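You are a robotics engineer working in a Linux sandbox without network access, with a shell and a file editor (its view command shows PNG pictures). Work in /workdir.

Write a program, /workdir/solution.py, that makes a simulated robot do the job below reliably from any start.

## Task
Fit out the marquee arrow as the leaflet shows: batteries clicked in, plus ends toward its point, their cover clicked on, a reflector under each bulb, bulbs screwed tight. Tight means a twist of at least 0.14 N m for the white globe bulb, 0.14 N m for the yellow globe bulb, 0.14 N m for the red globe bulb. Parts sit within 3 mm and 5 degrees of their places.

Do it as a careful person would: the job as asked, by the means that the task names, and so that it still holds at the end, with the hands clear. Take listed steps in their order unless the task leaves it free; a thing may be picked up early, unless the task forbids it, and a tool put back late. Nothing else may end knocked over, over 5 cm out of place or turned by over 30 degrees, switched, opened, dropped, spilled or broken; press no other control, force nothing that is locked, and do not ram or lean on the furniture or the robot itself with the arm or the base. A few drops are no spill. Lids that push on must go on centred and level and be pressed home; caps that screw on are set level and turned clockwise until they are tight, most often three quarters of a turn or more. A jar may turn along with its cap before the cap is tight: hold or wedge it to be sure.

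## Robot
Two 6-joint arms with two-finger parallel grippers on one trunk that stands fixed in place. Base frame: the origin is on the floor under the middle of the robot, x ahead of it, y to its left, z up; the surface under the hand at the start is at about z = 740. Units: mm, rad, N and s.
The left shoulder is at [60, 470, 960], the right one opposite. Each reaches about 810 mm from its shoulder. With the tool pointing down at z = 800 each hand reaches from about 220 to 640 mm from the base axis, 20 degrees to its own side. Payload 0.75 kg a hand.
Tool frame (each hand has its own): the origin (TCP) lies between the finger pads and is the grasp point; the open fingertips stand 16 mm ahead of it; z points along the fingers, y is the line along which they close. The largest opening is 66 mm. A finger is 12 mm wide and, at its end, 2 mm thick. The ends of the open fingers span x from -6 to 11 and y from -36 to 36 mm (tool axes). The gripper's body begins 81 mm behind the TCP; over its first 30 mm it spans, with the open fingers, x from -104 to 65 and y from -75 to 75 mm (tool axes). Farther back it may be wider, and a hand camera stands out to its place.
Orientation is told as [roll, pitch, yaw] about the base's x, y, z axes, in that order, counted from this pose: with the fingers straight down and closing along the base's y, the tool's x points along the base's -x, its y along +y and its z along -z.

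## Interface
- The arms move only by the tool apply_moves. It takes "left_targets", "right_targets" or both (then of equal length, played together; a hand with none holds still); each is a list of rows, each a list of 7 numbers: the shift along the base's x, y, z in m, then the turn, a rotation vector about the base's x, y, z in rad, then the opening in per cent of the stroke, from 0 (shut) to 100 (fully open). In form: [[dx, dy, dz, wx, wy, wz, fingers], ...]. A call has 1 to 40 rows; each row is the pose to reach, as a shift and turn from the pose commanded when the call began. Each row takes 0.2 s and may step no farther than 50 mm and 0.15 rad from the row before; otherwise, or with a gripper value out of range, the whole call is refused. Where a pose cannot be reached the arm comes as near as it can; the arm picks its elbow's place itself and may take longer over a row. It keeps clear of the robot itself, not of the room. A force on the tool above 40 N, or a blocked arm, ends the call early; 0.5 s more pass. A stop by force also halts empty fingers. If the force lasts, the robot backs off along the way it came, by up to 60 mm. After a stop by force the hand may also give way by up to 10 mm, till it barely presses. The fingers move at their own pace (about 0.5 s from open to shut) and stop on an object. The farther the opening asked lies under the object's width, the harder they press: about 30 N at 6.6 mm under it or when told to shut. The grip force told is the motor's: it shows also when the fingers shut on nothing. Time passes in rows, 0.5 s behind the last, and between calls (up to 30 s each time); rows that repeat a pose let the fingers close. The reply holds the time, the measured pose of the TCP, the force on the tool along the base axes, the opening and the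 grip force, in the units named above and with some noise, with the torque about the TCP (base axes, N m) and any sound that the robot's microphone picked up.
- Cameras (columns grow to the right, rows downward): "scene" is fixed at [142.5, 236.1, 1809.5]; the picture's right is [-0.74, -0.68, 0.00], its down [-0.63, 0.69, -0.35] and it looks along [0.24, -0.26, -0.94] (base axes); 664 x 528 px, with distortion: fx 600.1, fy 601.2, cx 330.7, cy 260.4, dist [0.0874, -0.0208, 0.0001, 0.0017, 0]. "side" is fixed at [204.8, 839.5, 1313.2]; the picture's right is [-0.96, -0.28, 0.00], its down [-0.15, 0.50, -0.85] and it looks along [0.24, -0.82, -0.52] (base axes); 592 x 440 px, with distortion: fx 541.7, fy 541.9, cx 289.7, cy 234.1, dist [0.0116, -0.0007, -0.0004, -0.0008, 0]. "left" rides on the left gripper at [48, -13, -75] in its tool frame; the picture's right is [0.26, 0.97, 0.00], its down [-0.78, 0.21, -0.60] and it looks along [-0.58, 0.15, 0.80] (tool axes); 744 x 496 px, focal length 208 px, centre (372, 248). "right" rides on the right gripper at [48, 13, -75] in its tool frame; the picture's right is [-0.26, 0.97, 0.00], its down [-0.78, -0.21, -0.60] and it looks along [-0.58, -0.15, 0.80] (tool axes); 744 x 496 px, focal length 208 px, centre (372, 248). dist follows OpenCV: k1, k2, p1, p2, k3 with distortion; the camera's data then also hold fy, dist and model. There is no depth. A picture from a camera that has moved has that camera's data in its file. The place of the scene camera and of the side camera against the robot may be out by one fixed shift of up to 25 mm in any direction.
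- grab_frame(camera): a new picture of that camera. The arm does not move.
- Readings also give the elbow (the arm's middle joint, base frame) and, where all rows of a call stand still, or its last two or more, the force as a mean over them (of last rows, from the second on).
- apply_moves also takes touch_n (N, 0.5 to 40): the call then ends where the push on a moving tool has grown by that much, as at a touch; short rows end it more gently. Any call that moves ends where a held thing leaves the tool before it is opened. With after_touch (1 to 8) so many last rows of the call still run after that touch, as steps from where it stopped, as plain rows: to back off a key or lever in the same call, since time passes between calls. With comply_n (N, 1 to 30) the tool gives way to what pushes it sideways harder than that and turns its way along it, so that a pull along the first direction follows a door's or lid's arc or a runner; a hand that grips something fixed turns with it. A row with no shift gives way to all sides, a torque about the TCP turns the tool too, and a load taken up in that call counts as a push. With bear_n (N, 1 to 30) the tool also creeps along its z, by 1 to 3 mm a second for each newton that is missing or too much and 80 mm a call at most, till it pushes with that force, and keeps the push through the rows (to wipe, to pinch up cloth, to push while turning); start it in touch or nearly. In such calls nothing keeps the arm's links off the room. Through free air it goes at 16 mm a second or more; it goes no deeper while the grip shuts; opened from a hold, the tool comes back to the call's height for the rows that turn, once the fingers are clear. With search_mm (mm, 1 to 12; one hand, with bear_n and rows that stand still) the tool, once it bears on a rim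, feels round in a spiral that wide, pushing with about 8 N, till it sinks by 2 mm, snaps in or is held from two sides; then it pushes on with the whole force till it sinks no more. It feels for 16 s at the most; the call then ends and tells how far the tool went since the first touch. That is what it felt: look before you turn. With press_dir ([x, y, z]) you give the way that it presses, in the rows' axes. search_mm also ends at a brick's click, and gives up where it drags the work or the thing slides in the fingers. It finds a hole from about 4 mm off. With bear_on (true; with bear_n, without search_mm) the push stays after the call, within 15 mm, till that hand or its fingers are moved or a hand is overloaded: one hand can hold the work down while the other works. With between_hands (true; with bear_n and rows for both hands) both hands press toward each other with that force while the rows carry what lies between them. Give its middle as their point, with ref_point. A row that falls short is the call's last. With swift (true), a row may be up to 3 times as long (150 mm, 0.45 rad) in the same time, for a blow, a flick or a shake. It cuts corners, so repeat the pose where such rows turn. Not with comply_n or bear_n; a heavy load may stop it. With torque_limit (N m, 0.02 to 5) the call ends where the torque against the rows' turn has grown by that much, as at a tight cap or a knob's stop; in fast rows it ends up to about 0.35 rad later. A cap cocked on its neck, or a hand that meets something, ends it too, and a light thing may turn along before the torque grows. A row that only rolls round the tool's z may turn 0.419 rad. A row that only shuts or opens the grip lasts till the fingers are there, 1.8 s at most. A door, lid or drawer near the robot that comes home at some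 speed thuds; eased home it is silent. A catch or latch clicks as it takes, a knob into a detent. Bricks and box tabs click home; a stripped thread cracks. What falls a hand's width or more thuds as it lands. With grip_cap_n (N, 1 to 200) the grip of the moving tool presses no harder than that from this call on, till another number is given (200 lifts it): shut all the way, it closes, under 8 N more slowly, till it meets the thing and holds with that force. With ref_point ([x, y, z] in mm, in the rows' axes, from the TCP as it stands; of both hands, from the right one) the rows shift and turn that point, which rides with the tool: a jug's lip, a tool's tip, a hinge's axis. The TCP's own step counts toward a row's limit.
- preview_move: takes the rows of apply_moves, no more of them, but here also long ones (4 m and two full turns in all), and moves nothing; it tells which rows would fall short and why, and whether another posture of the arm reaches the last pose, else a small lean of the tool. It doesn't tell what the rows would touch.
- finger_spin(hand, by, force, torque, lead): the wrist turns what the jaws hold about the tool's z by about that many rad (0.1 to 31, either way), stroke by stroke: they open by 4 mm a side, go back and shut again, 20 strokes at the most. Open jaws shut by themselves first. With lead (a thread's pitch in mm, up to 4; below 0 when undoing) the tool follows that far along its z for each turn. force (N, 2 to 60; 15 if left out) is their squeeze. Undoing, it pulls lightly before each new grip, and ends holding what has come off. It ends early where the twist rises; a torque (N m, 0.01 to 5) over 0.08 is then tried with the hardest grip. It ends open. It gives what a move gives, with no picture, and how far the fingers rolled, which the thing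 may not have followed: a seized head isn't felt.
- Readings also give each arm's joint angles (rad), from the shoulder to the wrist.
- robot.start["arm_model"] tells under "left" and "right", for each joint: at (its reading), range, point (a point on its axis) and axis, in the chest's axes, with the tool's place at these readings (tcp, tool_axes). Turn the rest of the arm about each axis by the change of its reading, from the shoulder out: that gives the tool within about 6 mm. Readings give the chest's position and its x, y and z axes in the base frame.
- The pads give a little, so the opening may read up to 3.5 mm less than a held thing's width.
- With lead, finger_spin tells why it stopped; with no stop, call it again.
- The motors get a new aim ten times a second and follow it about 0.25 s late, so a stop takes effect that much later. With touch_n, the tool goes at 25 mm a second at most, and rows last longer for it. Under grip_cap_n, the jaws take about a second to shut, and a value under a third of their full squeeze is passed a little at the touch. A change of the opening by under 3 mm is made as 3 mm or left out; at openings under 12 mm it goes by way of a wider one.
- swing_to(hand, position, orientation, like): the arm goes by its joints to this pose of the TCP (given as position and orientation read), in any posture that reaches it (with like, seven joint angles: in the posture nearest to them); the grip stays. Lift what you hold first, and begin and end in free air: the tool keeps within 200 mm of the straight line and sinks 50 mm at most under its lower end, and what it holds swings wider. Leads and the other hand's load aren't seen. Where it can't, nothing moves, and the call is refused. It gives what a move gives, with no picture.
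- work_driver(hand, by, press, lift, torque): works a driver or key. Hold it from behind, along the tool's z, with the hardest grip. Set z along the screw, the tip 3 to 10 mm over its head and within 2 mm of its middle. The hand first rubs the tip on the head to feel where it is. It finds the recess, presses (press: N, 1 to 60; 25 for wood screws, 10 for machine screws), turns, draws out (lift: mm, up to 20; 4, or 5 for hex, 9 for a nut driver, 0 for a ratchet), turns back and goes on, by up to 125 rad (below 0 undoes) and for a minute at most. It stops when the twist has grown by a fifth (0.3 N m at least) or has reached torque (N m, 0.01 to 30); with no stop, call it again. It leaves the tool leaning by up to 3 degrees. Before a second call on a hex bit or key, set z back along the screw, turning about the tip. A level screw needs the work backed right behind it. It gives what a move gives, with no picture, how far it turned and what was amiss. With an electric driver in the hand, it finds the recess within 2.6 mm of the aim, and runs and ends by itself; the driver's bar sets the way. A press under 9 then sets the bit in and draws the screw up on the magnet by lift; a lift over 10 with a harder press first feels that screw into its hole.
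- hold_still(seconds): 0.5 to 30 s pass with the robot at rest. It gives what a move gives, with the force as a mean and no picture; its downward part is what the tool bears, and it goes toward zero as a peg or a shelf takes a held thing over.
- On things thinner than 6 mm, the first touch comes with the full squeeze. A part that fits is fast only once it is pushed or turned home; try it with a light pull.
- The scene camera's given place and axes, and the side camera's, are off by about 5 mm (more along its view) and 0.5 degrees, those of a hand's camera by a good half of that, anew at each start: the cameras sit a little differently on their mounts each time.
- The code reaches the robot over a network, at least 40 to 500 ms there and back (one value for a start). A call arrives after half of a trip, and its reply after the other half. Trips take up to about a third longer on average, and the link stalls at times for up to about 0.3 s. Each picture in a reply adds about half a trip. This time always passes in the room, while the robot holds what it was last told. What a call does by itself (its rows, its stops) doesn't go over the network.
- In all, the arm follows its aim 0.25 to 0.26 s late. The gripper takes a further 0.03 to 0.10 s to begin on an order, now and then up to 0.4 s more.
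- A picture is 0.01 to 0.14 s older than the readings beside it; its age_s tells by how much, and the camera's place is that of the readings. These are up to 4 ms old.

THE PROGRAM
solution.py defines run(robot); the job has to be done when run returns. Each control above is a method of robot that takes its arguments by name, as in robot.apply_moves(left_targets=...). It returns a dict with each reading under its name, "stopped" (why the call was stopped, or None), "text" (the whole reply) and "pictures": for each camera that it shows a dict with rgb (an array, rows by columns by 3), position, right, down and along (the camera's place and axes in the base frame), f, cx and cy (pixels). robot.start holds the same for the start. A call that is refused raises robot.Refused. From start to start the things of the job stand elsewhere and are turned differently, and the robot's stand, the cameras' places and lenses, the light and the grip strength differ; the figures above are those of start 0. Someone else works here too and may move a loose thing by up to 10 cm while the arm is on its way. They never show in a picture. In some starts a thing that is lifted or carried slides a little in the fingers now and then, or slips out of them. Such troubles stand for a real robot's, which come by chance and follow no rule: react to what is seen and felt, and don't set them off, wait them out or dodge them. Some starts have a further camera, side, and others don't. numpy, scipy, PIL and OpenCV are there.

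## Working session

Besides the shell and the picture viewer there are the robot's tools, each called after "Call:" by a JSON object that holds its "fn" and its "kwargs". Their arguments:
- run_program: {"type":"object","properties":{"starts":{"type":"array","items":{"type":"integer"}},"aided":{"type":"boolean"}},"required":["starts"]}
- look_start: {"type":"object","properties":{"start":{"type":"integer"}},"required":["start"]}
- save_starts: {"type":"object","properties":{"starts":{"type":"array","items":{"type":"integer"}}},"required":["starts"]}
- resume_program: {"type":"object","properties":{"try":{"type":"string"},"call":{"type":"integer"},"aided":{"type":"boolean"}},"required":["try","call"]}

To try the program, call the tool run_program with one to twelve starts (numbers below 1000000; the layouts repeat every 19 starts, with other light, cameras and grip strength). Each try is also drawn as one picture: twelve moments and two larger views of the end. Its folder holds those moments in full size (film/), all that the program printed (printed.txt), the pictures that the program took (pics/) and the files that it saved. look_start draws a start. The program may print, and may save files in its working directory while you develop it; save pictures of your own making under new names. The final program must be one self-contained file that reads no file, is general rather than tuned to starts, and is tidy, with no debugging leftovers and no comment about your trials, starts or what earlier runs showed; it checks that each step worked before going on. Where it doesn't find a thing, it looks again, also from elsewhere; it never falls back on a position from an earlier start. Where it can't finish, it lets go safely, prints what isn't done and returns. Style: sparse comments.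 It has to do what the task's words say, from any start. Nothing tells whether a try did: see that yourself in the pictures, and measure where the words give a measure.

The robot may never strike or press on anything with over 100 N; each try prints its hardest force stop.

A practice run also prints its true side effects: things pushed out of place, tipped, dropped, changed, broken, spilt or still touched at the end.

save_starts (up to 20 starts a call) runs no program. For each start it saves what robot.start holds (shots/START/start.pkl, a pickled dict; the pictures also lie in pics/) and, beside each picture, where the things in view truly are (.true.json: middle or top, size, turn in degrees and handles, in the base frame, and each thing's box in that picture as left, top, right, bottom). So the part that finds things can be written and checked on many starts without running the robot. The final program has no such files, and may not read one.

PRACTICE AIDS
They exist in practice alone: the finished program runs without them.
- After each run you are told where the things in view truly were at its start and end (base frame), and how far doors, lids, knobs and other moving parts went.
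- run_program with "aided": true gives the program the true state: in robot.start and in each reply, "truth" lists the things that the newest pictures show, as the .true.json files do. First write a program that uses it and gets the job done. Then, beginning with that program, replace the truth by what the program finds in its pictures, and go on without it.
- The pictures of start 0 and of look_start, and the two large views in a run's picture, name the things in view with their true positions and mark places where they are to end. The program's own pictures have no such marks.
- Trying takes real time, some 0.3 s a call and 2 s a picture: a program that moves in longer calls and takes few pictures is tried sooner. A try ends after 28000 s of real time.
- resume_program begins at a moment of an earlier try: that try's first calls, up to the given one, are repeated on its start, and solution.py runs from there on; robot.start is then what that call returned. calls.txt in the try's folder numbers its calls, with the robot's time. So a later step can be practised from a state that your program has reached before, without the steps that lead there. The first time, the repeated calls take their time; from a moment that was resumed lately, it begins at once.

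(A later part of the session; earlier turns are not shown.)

```bash
cd /workdir && ls -la . src dev && wc -l src/*.py && cat build.py
```

```text
.:
total 56
drwxr-xr-x  9 agent agent 4096 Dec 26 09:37 .
drwxr-xr-x 22 root  root  4096 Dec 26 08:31 ..
-rw-r--r--  1 agent agent  770 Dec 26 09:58 build.py
drwxr-xr-x  3 agent agent 4096 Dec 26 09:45 dev
drwxr-xr-x  2 agent agent 4096 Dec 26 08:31 pics
-rwxr-xr-x  1 agent agent   79 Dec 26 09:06 py
drwxr-xr-x 19 agent agent 4096 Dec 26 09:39 runs
drwxr-xr-x 21 agent agent 4096 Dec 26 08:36 shots
-rw-r--r--  1 agent agent 1456 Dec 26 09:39 solution.py
drwxr-xr-x  2 agent agent 4096 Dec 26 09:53 src
drwxr-xr-x  3 agent agent 4096 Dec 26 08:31 start0
drwxr-xr-x  2 agent agent 4096 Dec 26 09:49 tmp
-rwxr-xr-x  1 agent agent  165 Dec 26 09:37 trc

dev:
total 132428
drwxr-xr-x 3 agent agent      4096 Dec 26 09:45 .
drwxr-xr-x 9 agent agent      4096 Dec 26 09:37 ..
drwxr-xr-x 2 agent agent      4096 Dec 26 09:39 __pycache__
-rw-r--r-- 1 agent agent       901 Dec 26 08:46 an1.py
-rw-r--r-- 1 agent agent      2091 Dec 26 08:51 an10.py
-rw-r--r-- 1 agent agent      2635 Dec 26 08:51 an11.py
-rw-r--r-- 1 agent agent      1557 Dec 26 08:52 an12.py
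-rw-r--r-- 1 agent agent       794 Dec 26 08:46 an2.py
-rw-r--r-- 1 agent agent      1101 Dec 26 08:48 an3.py
-rw-r--r-- 1 agent agent      1411 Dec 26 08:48 an4.py
-rw-r--r-- 1 agent agent      2545 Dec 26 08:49 an5.py
-rw-r--r-- 1 agent agent      2392 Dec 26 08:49 an6.py
-rw-r--r-- 1 agent agent       916 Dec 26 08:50 an7.py
-rw-r--r-- 1 agent agent      1443 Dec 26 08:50 an8.py
-rw-r--r-- 1 agent agent      1003 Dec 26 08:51 an9.py
-rw-r--r-- 1 agent agent       978 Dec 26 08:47 cam.py
-rw-r--r-- 1 agent agent      1445 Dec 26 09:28 common.py
-rw-r--r-- 1 agent agent     53326 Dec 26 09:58 cur.py
-rw-r--r-- 1 agent agent      3789 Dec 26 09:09 dims.py
-rw-r--r-- 1 agent agent      1260 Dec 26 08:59 e1.py
-rw-r--r-- 1 agent agent       392 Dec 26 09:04 e2.py
-rw-r--r-- 1 agent agent      1290 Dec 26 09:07 e3.py
-rw-r--r-- 1 agent agent      1818 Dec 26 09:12 e4.py
-rw-r--r-- 1 agent agent      1262 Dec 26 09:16 e5.py
-rw-r--r-- 1 agent agent      1841 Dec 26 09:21 e6.py
-rw-r--r-- 1 agent agent      1238 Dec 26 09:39 e7.py
-rw-r--r-- 1 agent agent      3109 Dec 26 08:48 edge.py
-rw-r--r-- 1 agent agent      3305 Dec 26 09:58 harness.py
-rw-r--r-- 1 agent agent       960 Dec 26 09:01 jl.py
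-rw-r--r-- 1 agent agent      1457 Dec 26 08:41 kin.py
-rw-r--r-- 1 agent agent      1111 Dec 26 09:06 off.py
-rw-r--r-- 1 agent agent      1109 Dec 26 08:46 plot.py
-rw-r--r-- 1 agent agent 135411170 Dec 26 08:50 poses.pkl
-rw-r--r-- 1 agent agent      1154 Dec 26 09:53 shots.py
-rw-r--r-- 1 agent agent      1774 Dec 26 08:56 t_cal.py

src:
total 72
drwxr-xr-x 2 agent agent  4096 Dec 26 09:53 .
drwxr-xr-x 9 agent agent  4096 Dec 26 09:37 ..
-rw-r--r-- 1 agent agent 12600 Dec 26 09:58 a_core.py
-rw-r--r-- 1 agent agent 12004 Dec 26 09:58 b_see.py
-rw-r--r-- 1 agent agent  4084 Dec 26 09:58 c_cal.py
-rw-r--r-- 1 agent agent  6030 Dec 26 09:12 d_parts.py
-rw-r--r-- 1 agent agent  8398 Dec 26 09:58 e_survey.py
-rw-r--r-- 1 agent agent 10210 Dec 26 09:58 f_bench.py
  331 src/a_core.py
  245 src/b_see.py
   82 src/c_cal.py
  124 src/d_parts.py
  183 src/e_survey.py
  197 src/f_bench.py
 1162 total
"""python3 build.py            -> final solution.py
python3 build.py exp.py [resume_dir call] -> dev solution (dev/cur.py + harness + experiment)"""
import sys,glob,shutil
src=''.join(open(f).read() for f in sorted(glob.glob('/workdir/src/*.py')))
open('/workdir/dev/cur.py','w').write(src)
if len(sys.argv)==1:
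    open('/workdir/solution.py','w').write(''.join(l for l in src.splitlines(True) if not l.rstrip().endswith('#D')))
elif sys.argv[1]!='-':
    exp=open(sys.argv[1]).read()
    res=sys.argv[2:] 
    open('/workdir/solution.py','w').write(f'''import sys
sys.path.insert(0,'/workdir/dev')
from cur import *
import cur, harness
from harness import checkpoint, restore, truth, P
RESUME={res!r}
{exp}
def run(robot):
    harness.launch(robot, main, RESUME)
''')
```

```bash
cd /workdir && cat src/a_core.py
```

```text
"""Fits out the marquee arrow: batteries, cover, reflectors, bulbs."""
import copy
import math
from functools import cached_property

import cv2
import numpy as np
from scipy.optimize import least_squares
from scipy.sparse import csgraph, csr_matrix
from scipy.spatial.transform import Rotation

from harness import P, checkpoint, tb  #D
cv2.setNumThreads(1)

TABLE = 740.0
UP = np.array([0.0, 0.0, 1.0])
DOWNWARD = np.diag([-1.0, 1.0, -1.0])
STROKE = 66.0


class Trouble(Exception):
    """A step did not work."""


# ---------------------------------------------------------------- geometry

def vec(*values):
    return np.array(values, float)


def norm(v):
    return float(np.linalg.norm(v))


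def unit(v):
    return v / (np.linalg.norm(v, axis=-1, keepdims=True) + 1e-12)


def rot(v):
    return cv2.Rodrigues(np.asarray(v, float))[0]


def rotvec(R):
    return Rotation.from_matrix(R).as_rotvec()


def rot_y(a):
    c, s = math.cos(a), math.sin(a)
    return np.array([[c, 0, s], [0, 1, 0], [-s, 0, c]])


def rot_z(a):
    c, s = math.cos(a), math.sin(a)
    return np.array([[c, -s, 0], [s, c, 0], [0, 0, 1]])


def wrap(a):
    return (a + math.pi) % (2 * math.pi) - math.pi


def heading(v):
    return math.atan2(v[1], v[0])


def angle(a, b):
    return math.acos(np.clip(unit(a) @ unit(b), -1, 1))


def turn_onto(a, b):
    """The least rotation that takes direction a to direction b."""
    return rot(unit(np.cross(a, b)) * angle(a, b))


class Pose:
    def __init__(self, p, R=None):
        self.p = np.array(p, float)
        self.R = np.eye(3) if R is None else R

    def __mul__(self, other):
        return Pose(self.p + self.R @ other.p, self.R @ other.R)

    def __call__(self, points):
        return np.asarray(points, float) @ self.R.T + self.p

    @property
    def inv(self):
        return Pose(-self.R.T @ self.p, self.R.T)

    @property
    def yaw(self):
        return heading(self.R[:, 0])

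    def shifted(self, d):
        return Pose(self.p + d, self.R)

    def nudged(self, x):
        return Pose(self.p + x[:3], rot(x[3:]) @ self.R)

    def minus(self, other):
        return np.r_[self.p - other.p, rotvec(self.R @ other.R.T)]


def flat(x, y, yaw, z=TABLE):
    return Pose([x, y, z], rot_z(yaw))


def pointing(p, yaw, lean=0.0):
    """Tool pose, fingers down, that leans toward its yaw about the closing line."""
    return Pose(p, rot_z(yaw) @ rot_y(-lean) @ DOWNWARD)


# -------------------------------------------------------------------- arms

class Chain:
    """Kinematics of one arm. Errors: 6 joint zeros, 3 shifts, 2 tilts, 3 lengths."""

    def __init__(self, model, chest, errors=np.zeros(14)):
        self.model, self.chest = model, chest
        points = np.array(model['point'])
        upper = points[3] - points[1]
        hand = np.array(model['tcp']) - points[5]
        side = model['axis'][0][2]
        self.signs = vec(side, 1, 1, side, 1, side)
        self.bend = math.atan2(norm(upper[:2]), upper[2]) - model['at'][1]
        self.lengths = vec(norm(upper), norm(points[5] - points[3]), norm(hand)) + errors[11:]
        self.zeros = errors[:6]
        self.base = Pose(chest + points[1] + errors[6:9], rot(np.r_[errors[9:11], 0]))
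        self.limits = np.delete(model['range'], 2, 0)

    def frames(self, q):
        q = q + self.zeros
        waist = self.base.R @ rot_z(q[0])
        elbow = self.base.p + self.lengths[0] * (waist @ rot_y(q[1] + self.bend))[:, 2]
        forearm = waist @ rot_y(q[1] + q[2]) @ rot_z(q[3])
        wrist = elbow + self.lengths[1] * forearm[:, 2]
        R = forearm @ rot_y(q[4]) @ rot_z(q[5])
        points = [self.base.p, self.base.p, elbow, wrist, wrist, wrist]
        axes = [waist[:, 2], waist[:, 1], waist[:, 1], forearm[:, 2], forearm[:, 1], R[:, 2]]
        return Pose(wrist + self.lengths[2] * R[:, 2], R), np.array(points), np.array(axes)

    def pose(self, q):
        return self.frames(q)[0]

    def jacobian(self, q):
        tool, points, axes = self.frames(q)
        return np.vstack([np.cross(axes, tool.p - points).T, axes.T])

    def span(self, tool):
        return norm(tool.p - self.lengths[2] * tool.R[:, 2] - self.base.p)

    def joints(self, tool, slack=1e-6):
        """Elbow-up joint angles; out of reach the arm is stretched toward the pose."""
        tool = self.base.inv * tool
        a, b, c = self.lengths
        w = tool.p - c * tool.R[:, 2]
        d = min(norm(w), a + b - slack)
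        q0 = heading(w)
        inner = math.acos(np.clip((a * a + d * d - b * b) / (2 * a * d), -1, 1))
        q1 = math.atan2(norm(w[:2]), w[2]) - inner - self.bend
        q2 = math.acos(np.clip((d * d - a * a - b * b) / (2 * a * b), -1, 1)) + self.bend
        M = (rot_z(q0) @ rot_y(q1 + q2)).T @ tool.R
        wrist = heading(M[:, 2]), math.acos(np.clip(M[2, 2], -1, 1)), math.atan2(M[2, 1], -M[2, 0])
        return vec(q0, q1, q2, *wrist) - self.zeros


class Arm:
    """Moves one arm in calibrated space and makes up for its joints' friction."""

    STIFFNESS = vec(150, 235, 235, 20, 20, 10)
    NOISE = vec(1.2, 2.0, 2.5, 4.0, 3.5, 4.0) * 1e-3
    SPAN = 594.0

    def __init__(self, robot, name):
        start = robot.start
        self.robot, self.name = robot, name
        self.side = 1 if name == 'left' else -1
        self.nominal = self.chain = Chain(start['arm_model'][name], np.array(start['chest position']))
        along = unit(vec(-0.5766, 0.1528 * self.side, 0.8026))
        right = unit(np.cross(np.cross(along, [0.256 * self.side, 0.9667, 0]), along))
        self.nominal_mount = self.mount = Pose([48.2, -12.75 * self.side, -75.0],
                                               np.c_[right, np.cross(along, right), along])
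        self.opening = STROKE
        self.read(start)
        self.command = Pose(self.nominal.pose(self.q).p, DOWNWARD)
        self.aim = self.nominal.joints(self.command)
        self.bias, self.play = self.aim - self.q, vec(5.5, 12.5, 8.5, 2, 1.5, 3) * 1e-3
        self.doubt = np.tile(np.diag([0.01, 0.002]) ** 2, (6, 1, 1))
        self.lost, self.heard, self.grey = False, '', None

    @property
    def tool(self):
        return self.chain.pose(self.q)

    def read(self, reply):
        def get(key):
            return np.array(reply[f'{self.name}_{key}'], float)

        turn = Rotation.from_euler('xyz', get('orientation')).as_matrix()
        self.q = self.nominal.joints(Pose(get('position'), turn @ DOWNWARD))
        self.width = float(get('width'))
        self.force, self.torque = get('wrist_force'), get('torque')
        self.reply = reply

    def reaches(self, tool, margin=0.0):
        if self.chain.span(tool) > self.SPAN - margin:
            return False
        q = self.chain.joints(tool)
        inside = (q > self.chain.limits[:, 0] + 0.1) & (q < self.chain.limits[:, 1] - 0.1)
        return bool(inside.all() and q[4] > 0.3 and abs(q[3]) < 1.5)

    def line(self, q, goal, pace=45.0):
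        """Joint rows of an eased straight move from the joints q."""
        start, end = self.chain.pose(q), self.chain.joints(goal, 3.0)
        change = goal.minus(start)
        lean = np.cross(start.R[:, 2], goal.R[:, 2])
        lean = unit(lean) * angle(start.R[:, 2], goal.R[:, 2])
        steps = max(norm(change[:3]) / pace, norm(change[3:]) / 0.14, np.abs(end - q).max() / 0.2)
        count = int(1.3 * steps) + 2
        rows = []
        for t in np.linspace(0, 1, count + 1)[1:]:
            s = t + 0.3 * t * t * (1 - t) * 3 - 0.3 * t * (1 - t) ** 2
            row = self.chain.joints(Pose(start.p + s * change[:3], rot(s * lean) @ start.R), 3.0)
            row[5] = q[5] + s * (end[5] - q[5])
            rows.append(row)
        return rows

    def aims(self, rows):
        """Motor aims that lead each joint through its friction; and each joint's last way."""
        aims, last, aim, way = [], self.q, self.aim, np.zeros(6)
        for row in rows:
            moving = np.abs(row - last) > 7e-4
            way = np.where(moving, np.sign(row - last), way)
            aim = np.where(moving, row + self.bias + way * self.play, aim)
            last = np.where(moving, row, last)
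            aims.append(aim)
        return aims, way

    def strain(self, q, force):
        return self.chain.jacobian(q)[:3].T @ force / 1000 / self.STIFFNESS

    def send(self, aims, openings=None, **options):
        """Plays motor aims, split to the robot's limits; returns why it stopped, if it did."""
        openings = np.broadcast_to(self.opening if openings is None else openings, len(aims))
        rows, last, self.heard = [], self.aim, ''
        for aim, opening in zip(aims, openings):
            step = self.nominal.pose(aim).minus(self.nominal.pose(last))
            rolls = np.abs(aim - last)[:5].max() < 1e-9
            parts = int(max(norm(step[:3]) / 48, norm(step[3:]) / (0.4 if rolls else 0.145))) + 1
            rows += [(last + (aim - last) * (k + 1) / parts, opening) for k in range(parts)]
            last = aim
        while rows:
            targets = []
            for aim, opening in rows[:40]:
                change = self.nominal.pose(aim).minus(self.command)
                if norm(change[3:]) > 2.9:
                    break
                targets.append([*(change[:3] / 1000), *change[3:], 100 * opening / STROKE])
            reply = self.robot.apply_moves(**{self.name + '_targets': targets}, **options)
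            self.aim, self.opening = rows[len(targets) - 1]
            self.command = self.nominal.pose(self.aim)
            rows = rows[len(targets):]
            self.read(reply)
            self.heard += ' '.join(line for line in reply['text'].splitlines() if line.startswith('heard'))
            if reply['stopped']:
                self.resync()
                return reply['stopped']
        return None

    def resync(self):
        """Guesses the robot's commanded pose after the robot itself has changed it."""
        self.aim, self.lost = self.q + self.bias, True
        self.command = self.nominal.pose(self.aim)

    def follow(self, rows, openings=None, free=True, **options):
        """Moves through joint rows; in free air it also learns the joints' sag and friction."""
        before = self.q
        aims, way = self.aims(rows)
        stopped = self.send(aims, openings, **options)
        if free and not stopped:
            self.learn(way, np.abs(np.array(rows) - before).max(0))
        return stopped

    def learn(self, way, travel):
        if self.lost:
            self.aim, self.lost = self.q + self.bias + way * self.play, False
            self.command = self.nominal.pose(self.aim)
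            self.doubt[:, 0, 0] += (2 * self.NOISE + self.play * (way == 0)) ** 2
            return
        self.doubt[:, 0, 0] += (0.25 * self.NOISE) ** 2 + (0.012 * min(travel[:5].max(), 0.4)) ** 2
        for k in np.flatnonzero(way):
            h = vec(1, way[k])
            gain = self.doubt[k] @ h / (h @ self.doubt[k] @ h + self.NOISE[k] ** 2)
            surprise = self.aim[k] - self.q[k] - self.bias[k] - way[k] * self.play[k]
            self.bias[k] += gain[0] * surprise
            self.play[k] = max(0, self.play[k] + gain[1] * surprise)
            self.doubt[k] -= np.outer(gain, h @ self.doubt[k])

    def move(self, *goals, opening=None, pace=45.0, free=True):
        rows = [self.q]
        for goal in goals:
            rows += self.line(rows[-1], goal, pace)
        stopped = self.follow(rows[1:], opening, free)
        if stopped:
            raise Trouble(stopped)

    def settle(self, goal, within=0.6, tries=4):
        """Corrects the pose until the tool is within so many mm of the goal."""
        for _ in range(tries):
            error = self.tool.minus(goal)
            if norm(error[:3] * [1, 1, 0.5]) + 30 * norm(error[3:]) < within + 0.15:
                break
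            self.move(goal, pace=12.0)

    def bear(self, q, force):
        """Presses with a force from where the joints q would put the tool."""
        aim = q + self.bias + self.strain(q, force)
        return self.send([(self.aim + aim) / 2, aim])

    def relax(self):
        return self.bear(self.q, np.zeros(3))

    def grip(self, opening, force=200):
        self.send([self.aim] * 2, np.clip(opening, 0, STROKE), grip_cap_n=force)

    def look(self):
        picture = self.robot.grab_frame(camera=self.name)['pictures'][self.name]
        view = View(picture)
        self.q = view.q = self.nominal.joints(view.pose * self.nominal_mount.inv)
        view.arm, view.width = self, self.width
        view.pose = self.tool * self.mount
        return view
```

```bash
cd /workdir && cat src/b_see.py src/c_cal.py
```

```text
# ----------------------------------------------------------------- cameras

FINGER_EDGES = np.array([[[-2.8, 0.33, 12.55], [-23.94, 6.14, -45.87]],
                         [[8.1, 2.52, 15.19], [14.56, 16.15, -16.82]],
                         [[7.0, 0.12, 15.86], [0.52, 0.0, 15.6]],
                         [[-19.12, 7.75, -60.96], [-19.16, 7.74, -69.96]],
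                         [[18.63, 27.05, -60.08], [18.54, 27.14, -66.04]]])
FINGER_HULLS = [[[8, 0, 16], [8, 2.4, 16], [-1.6, 0, 16], [-1.6, 2.4, 16], [18.8, 5.5, -38],
                 [18.8, 25, -38], [-26.5, 6.5, -53], [-26.5, 27, -53], [-24, 7, -59], [18, 7, -59]],
                [[x, y, z] for y in (6, 28) for x, z in
                 ((19, -37), (24.5, -43), (26.5, -49), (26, -54.5), (23, -58.5), (18.6, -60), (0, -50))],
                [[x, y, z] for x in (-19.2, 18.7) for y in (7.6, 27.2) for z in (-57, -72)]]

FEATURES = {'red': (1, -2, 1), 'green': (-1, 2, -1), 'blue': (-1, 0, 1), 'wood': (1, 0, -1),
            'bright': (0.3, 0.4, 0.3), 'dark': (-0.3, -0.4, -0.3)}


def strength(rgb, feature):
    """A colour, or a step in colour, as a number; the feature 'any' counts every difference."""
    if feature == 'any':
        colour = rgb - rgb.mean(-1, keepdims=True)
        return np.sqrt((rgb ** 2).mean(-1) + 4 * (colour ** 2).sum(-1))
    return rgb @ np.float32(FEATURES[feature])


def sample(image, uv):
    uv = np.asarray(uv, np.float32)
    count, width = uv.size // 2, int(uv.size ** 0.5) + 1
    square = np.resize(uv, (count // width + 1, width, 2))
    values = cv2.remap(image, square, None, cv2.INTER_LINEAR, borderMode=cv2.BORDER_REPLICATE)
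    return values.reshape((-1,) + image.shape[2:])[:count].reshape(uv.shape[:-1] + image.shape[2:])


class View:
    """One picture with its camera."""

    def __init__(self, picture):
        self.rgb = picture['rgb'].astype(np.float32)
        self.focal = vec(picture['f'], picture.get('fy', picture['f']))
        self.centre = vec(picture['cx'] - 0.5, picture['cy'])
        self.dist = picture.get('dist')
        u, _, v = np.linalg.svd(np.c_[picture['right'], picture['down'], picture['along']])
        self.pose = Pose(picture['position'], u @ v)
        self.arm = None

    def project(self, points, pose=None):
        pose = pose or self.pose
        local = (np.asarray(points, float) - pose.p) @ pose.R
        xy = local[..., :2] / np.maximum(local[..., 2:], 1.0)
        if self.dist is not None:
            k1, k2, p1, p2, k3 = self.dist
            x, y = xy[..., 0], xy[..., 1]
            r = np.minimum(x * x + y * y, 2)
            g = 1 + r * (k1 + r * (k2 + r * k3))
            xy = np.stack([x * g + 2 * p1 * x * y + p2 * (r + 2 * x * x),
                           y * g + 2 * p2 * x * y + p1 * (r + 2 * y * y)], -1)
        return np.clip(xy * self.focal + self.centre, -9999, 9999)

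    @cached_property
    def hidden(self):
        """Pixels at the picture's border or behind the fingers."""
        mask = np.ones(self.rgb.shape[:2], np.uint8)
        mask[3:-3, 3:-3] = 0
        if self.arm:
            mask[465:] = 1
            for side in (1, -1):
                for hull in FINGER_HULLS:
                    points = (np.array(hull) + [0, self.width / 2, 0]) * [1, side, 1]
                    uv = self.project(points, self.arm.mount).round().astype(np.int32)
                    cv2.fillConvexPoly(mask, cv2.convexHull(uv), 1)
        return cv2.dilate(mask, np.ones((5, 5), np.uint8))

    def within(self, frame):
        """The same picture, with its camera given in another frame."""
        view = copy.copy(self)
        view.pose = frame.inv * self.pose
        return view

    def sees(self, points):
        return sample(self.hidden, self.project(points)) == 0

    @cached_property
    def gradients(self):
        smooth = cv2.GaussianBlur(self.rgb, (0, 0), 1.1)
        return [cv2.Sobel(smooth, -1, *order, ksize=1) for order in ((1, 0), (0, 1))]

    def edginess(self, points, tangents, outward, feature):
        """How much each point lies on such an edge, from -1 to 1; 0 where it is hidden."""
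        uv = self.project(points)
        normals = unit(self.project(points + 0.1 * tangents) - uv)[..., ::-1] * [1, -1]
        normals *= np.sign(((self.project(points + 0.1 * outward) - uv) * normals).sum(-1, keepdims=True))
        across, down = (sample(gradient, uv) for gradient in self.gradients)
        fall = strength(-across * normals[..., :1] - down * normals[..., 1:], feature)
        slant = strength(across * normals[..., 1:] - down * normals[..., :1], feature)
        return np.tanh((fall - np.abs(slant)) / 16) * (sample(self.hidden, uv) == 0)


# ------------------------------------------------------------ edge fitting

def segment(a, b, outward, count, feature):
    """Edge points: (places, tangents, outward directions, the feature that is higher inside)."""
    a, b = np.asarray(a, float), np.asarray(b, float)
    places = a + np.linspace(0, 1, count)[:, None] * (b - a)
    return places, np.tile(unit(b - a), (count, 1)), np.tile(outward, (count, 1)).astype(float), feature


def arc(centre, radius, angles, feature, outward=1.0, upward=0.0):
    radial = np.c_[np.cos(angles), np.sin(angles), np.zeros(len(angles))]
    return centre + radius * radial, np.cross(UP, radial), outward * radial + upward * UP, feature


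def search_edges(view, feature, uv, normals, reach):
    """The strongest falling step of a feature along each normal: offset and strength."""
    steps = np.arange(-reach - 1, reach + 1.01, 0.5)
    along = normals[:, ::-1] * [1, -1]
    line = uv[:, None] + steps[:, None] * normals[:, None]
    profile = sum(sample(view.rgb, line + k * along[:, None]) for k in (-1, 0, 1)) / 3
    slope = strength(cv2.GaussianBlur(profile[:, :-2] - profile[:, 2:], (5, 1), 1.0), feature)
    steps = steps[1:-1]
    best = np.argmax((slope * (1 - 0.5 * (steps / reach) ** 2))[:, 1:-1], 1) + 1
    a, b, c = (slope[np.arange(len(best)), best + k] for k in (-1, 0, 1))
    offset = steps[best] + 0.5 * np.clip(0.5 * (a - c) / np.minimum(a - 2 * b + c, -1e-6), -1, 1)
    return offset, b * ((b >= a) & (b >= c))


class Fit:
    """A model's pose from its edges in some pictures, held near a prior pose by spread."""

    def __init__(self, views, model, prior, spread, reaches=(8, 5, 3, 2), start=None, masked=True):
        self.pose, self.score, self.count, self.info = start or prior, 0.0, 0, np.zeros((6, 6))
        spread = np.asarray(spread, float)
        self.stiffness = np.linalg.inv(spread) if spread.ndim == 2 else np.diag(1 / spread ** 2)
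        for reach in reaches:
            edges = [self.measure(view, model, reach, masked) for view in views]
            self.total = sum(total for _, total in edges)
            found = [(view, points) for view, (points, _) in zip(views, edges) if len(points)]
            if sum(len(points) for _, points in found) < 6:
                self.score, self.count = 0.0, 0
                return
            for scale in (reach / 2, reach / 4, max(reach / 6, 0.35)):
                misfit = self.step(found, prior, scale)
            self.count = int((np.abs(misfit) < 0.8).sum())
            self.score = self.count / self.total

    def measure(self, view, model, reach, masked):
        """Rows of model place, picture place and picture normal; and how many were looked for."""
        found, total = [np.zeros((0, 7))], 0
        for places, tangents, outward, feature in model(self.pose.inv(view.pose.p)):
            world = self.pose(places)
            uv = view.project(world)
            along = unit(view.project(self.pose(places + 0.1 * tangents)) - uv)
            normals = along[:, ::-1] * [1, -1]
            normals *= np.sign(((view.project(self.pose(places + 0.1 * outward)) - uv) * normals).sum(1))[:, None]
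            seen = view.sees(world) if masked else ((uv > 4) & (uv < vec(*view.rgb.shape[1::-1]) - 5)).all(1)
            if not seen.any():
                continue
            total += int(seen.sum())
            places, uv, normals = places[seen], uv[seen], normals[seen]
            offset, steepness = search_edges(view, feature, uv, normals, reach)
            targets = uv + offset[:, None] * normals
            good = steepness > 4
            if masked:
                good &= sample(view.hidden, targets) == 0
            found.append(np.c_[places, targets, normals][good])
        return np.vstack(found), total

    def step(self, found, prior, scale):
        misfit, J = [], []
        for view, points in found:
            world, targets, normals = self.pose(points[:, :3]), points[:, 3:5], points[:, 5:]
            uv = view.project(world)
            slopes = np.stack([((view.project(world + 0.01 * e) - uv) * normals).sum(1) for e in np.eye(3)], 1) / 0.01
            misfit.append(((uv - targets) * normals).sum(1))
            J.append(np.c_[slopes, np.cross(world - self.pose.p, slopes)])
        misfit, J = np.concatenate(misfit), np.vstack(J)
        weights = 1 / (1 + (misfit / scale) ** 2) ** 2 / max(0.6, scale) ** 2
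        self.info = J.T @ (weights[:, None] * J)
        pull = J.T @ (weights * misfit) + self.stiffness @ self.pose.minus(prior)
        change = -np.linalg.solve(self.info + self.stiffness, pull)
        self.pose = self.pose.nudged(change)
        return misfit + J @ change

    @property
    def doubt(self):
        return np.sqrt(np.diag(np.linalg.inv(self.info + self.stiffness)))


def finger_model(width):
    outward = [[-1, 0, 0], [1, 1, 0], [0, 0, 1], [-1, 0, 0], [1, 1, 0]]
    edges = []
    for side in (vec(1, 1, 1), vec(1, -1, 1)):
        for ends, out, count in zip(FINGER_EDGES + [0, width / 2, 0], outward, (14, 12, 4, 6, 4)):
            edges.append(segment(*(ends * side), side * out, count, 'dark'))
    return lambda eye: edges


# --------------------------------------------------------------- the arrow

OUTLINE = np.array([[-190, -46.9], [15.2, -46.9], [15.2, -114.75], [190, 0],
                    [15.2, 114.75], [15.2, 46.9], [-190, 46.9]])
ARROW_FOOT, WALL, WALL_TOP, FLOOR = TABLE + 2, 2.7, 19.9, 3.3
SOCKETS = np.array([[-67.9, 0, 0], [2.15, 0, 0], [56.2, 44.95, 0], [56.2, -44.95, 0], [112.2, 0, 0]])
BULBS = ('white', 'white', 'yellow', 'yellow', 'red')
SOCKET_RADIUS, SOCKET_TOP = 9.35, 21.8
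HOLDER = vec(-138, 0, 0)
SLOT_PITCH = 18.2


def walls():
    for a, b in zip(OUTLINE, np.roll(OUTLINE, -1, 0)):
        along = unit(np.r_[b - a, 0])
        yield np.r_[a, 0], np.r_[b, 0], along, np.cross(along, UP)


def tube_edges(eye, foot, radius, height, feature, count=9):
    """Outline of an upright cylinder."""
    facing = heading(eye - foot)
    half = math.acos(min(1, radius / norm((eye - foot)[:2])))
    return [arc(foot, radius, facing + half * np.linspace(-0.85, 0.85, count), feature),
            arc(foot + height * UP, radius, facing + math.pi + (math.pi - half) * np.linspace(-0.9, 0.9, count), feature)]


def arrow_model(fitted=()):
    """Outline of the red walls and of the sockets, as far as no fitted part hides them."""
    def edges(eye):
        parts = []
        for a, b, along, out in walls():
            ahead = (eye - a) @ out
            a, b, count = a + 6 * along, b - 6 * along, int(norm(b - a) / 6)
            outer = UP * (0 if ahead > 0 else WALL_TOP)
            inner = UP * (FLOOR if ahead < -WALL else WALL_TOP) - WALL * out
            parts += [segment(a + outer, b + outer, out, count, 'red'), segment(a + inner, b + inner, -out, count, 'red')]
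        for k, socket in enumerate(SOCKETS):
            hidden = (('reflector', k) in fitted) + ((BULBS[k], k) in fitted)
            parts += tube_edges(eye, socket + FLOOR * UP, SOCKET_RADIUS, SOCKET_TOP - FLOOR, 'dark', 6)[hidden:]
        return merged(parts)
    return edges


def merged(parts):
    features = sorted({part[3] for part in parts})
    return [(*(np.vstack([part[k] for part in parts if part[3] == feature]) for k in range(3)), feature)
            for feature in features]


# ------------------------------------------------------------- calibration

class Calibration:
    """Estimates an arm's joint zeros and its camera's mount from views of the arrow and the fingers."""

    SPREAD = np.r_[0.02, 0.015, 0.015, 0.04, 0.03, 0.06, 3, 3, 3, 0.004, 0.004, 1, 1, 1, 3, 3, 3, 0.004, 0.004, 0.004]
    SCATTER = vec(0.3, 0.3, 0.3, 0.0012, 0.0012, 0.0012)

    def __init__(self, arms, arrow):
        self.arms, self.guess = arms, vec(*arrow.p[:2], arrow.yaw)
        self.spread = np.r_[np.tile(self.SPREAD, len(arms)), 20, 20, 0.03]
        self.x = np.zeros(len(self.spread))
        self.cov = np.eye(len(self.x))
        self.sightings, self.fingers = [], []

    def unpack(self, x, arm):
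        k = len(self.SPREAD) * self.arms.index(arm)
        errors = (x * self.spread)[k:k + len(self.SPREAD)]
        return Chain(arm.nominal.model, arm.nominal.chest, errors[:14]), arm.nominal_mount.nudged(errors[14:])

    def arrow(self, x):
        return flat(*(self.guess + (x * self.spread)[-3:]), ARROW_FOOT)

    def misfits(self, x):
        parts = {arm: self.unpack(x, arm) for arm in self.arms}
        rows = []
        for arm, q, seen, weight in self.sightings:
            chain, mount = parts[arm]
            rows.append(weight @ seen.minus((chain.pose(q) * mount).inv * self.arrow(x)))
        for arm, seen, weight in self.fingers:
            rows.append(weight @ seen.minus(parts[arm][1].inv))
        return np.concatenate([row / (1 + row @ row / 60) ** 0.25 for row in rows] + [x])

    def weight(self, fit, camera, scatter):
        """The fitted pose in the camera's frame, and the weight of an error in it."""
        turn = np.kron(np.eye(2), camera.R.T)
        cov = turn @ np.linalg.inv(fit.info + 1e-6 * np.eye(6)) @ turn.T
        seen = camera.inv * fit.pose
        lever = np.eye(6)
        lever[:3, 3:] = np.cross(np.eye(3), seen.p).T
        cov += lever @ np.diag(scatter ** 2) @ lever.T
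        return seen, np.linalg.inv(np.linalg.cholesky(cov))

    def solve(self):
        result = least_squares(self.misfits, self.x, method='lm', xtol=1e-4, ftol=1e-4)
        self.x, self.cov = result.x, np.linalg.inv(result.jac.T @ result.jac)
        for arm in self.arms:
            arm.chain, arm.mount = self.unpack(self.x, arm)

    def add_fingers(self, view):
        arm = view.arm
        fit = Fit([view.within(view.pose * arm.mount.inv)], finger_model(view.width), Pose([0, 0, 0]), [3, 3, 3, 0.005, 0.005, 0.005],
                  (22, 14, 8, 4, 2), masked=False)
        if fit.score > 0.6:
            self.fingers.append((arm, *self.weight(fit, arm.mount, self.SCATTER / 2)))
            self.solve()
        return fit.score > 0.6

    def add_arrow(self, view):
        def expected(x):
            chain, mount = self.unpack(x, view.arm)
            return view.pose * (chain.pose(view.q) * mount).inv * self.arrow(x)

        view.pose = view.arm.chain.pose(view.q) * view.arm.mount
        prior = expected(self.x)
        J = np.array([expected(self.x + 0.01 * e).minus(prior) for e in np.eye(len(self.x))]).T / 0.01
        cov = 2 * J @ self.cov @ J.T + np.diag((4 * self.SCATTER) ** 2)
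        draws = np.random.default_rng(0).multivariate_normal(np.zeros(6), cov, 3000)
        middle = np.vstack([segment(a, b, out, 12, '')[0] - out * WALL / 2 + UP * 12 for a, b, _, out in walls()])
        turned = np.einsum('nij,kj->nki', Rotation.from_rotvec(draws[:, 3:]).as_matrix() @ prior.R, middle)
        redness = cv2.GaussianBlur(np.clip(strength(view.rgb, 'red'), 0, 50) * (view.hidden == 0), (0, 0), 2.0)
        scores = sample(redness, view.project(turned + prior.p + draws[:, None, :3])).sum(1)
        fits = [Fit([view], arrow_model(), prior, cov, (12, 8, 5, 3, 2), prior.nudged(draws[k]))
                for k in np.argsort(-scores)[:5]]
        fit = max(fits, key=lambda f: f.count)
        good = fit.score > 0.6 and fit.count > 80
        if good:
            self.sightings.append((view.arm, view.q, *self.weight(fit, view.pose, self.SCATTER)))
            self.solve()
        return good
```

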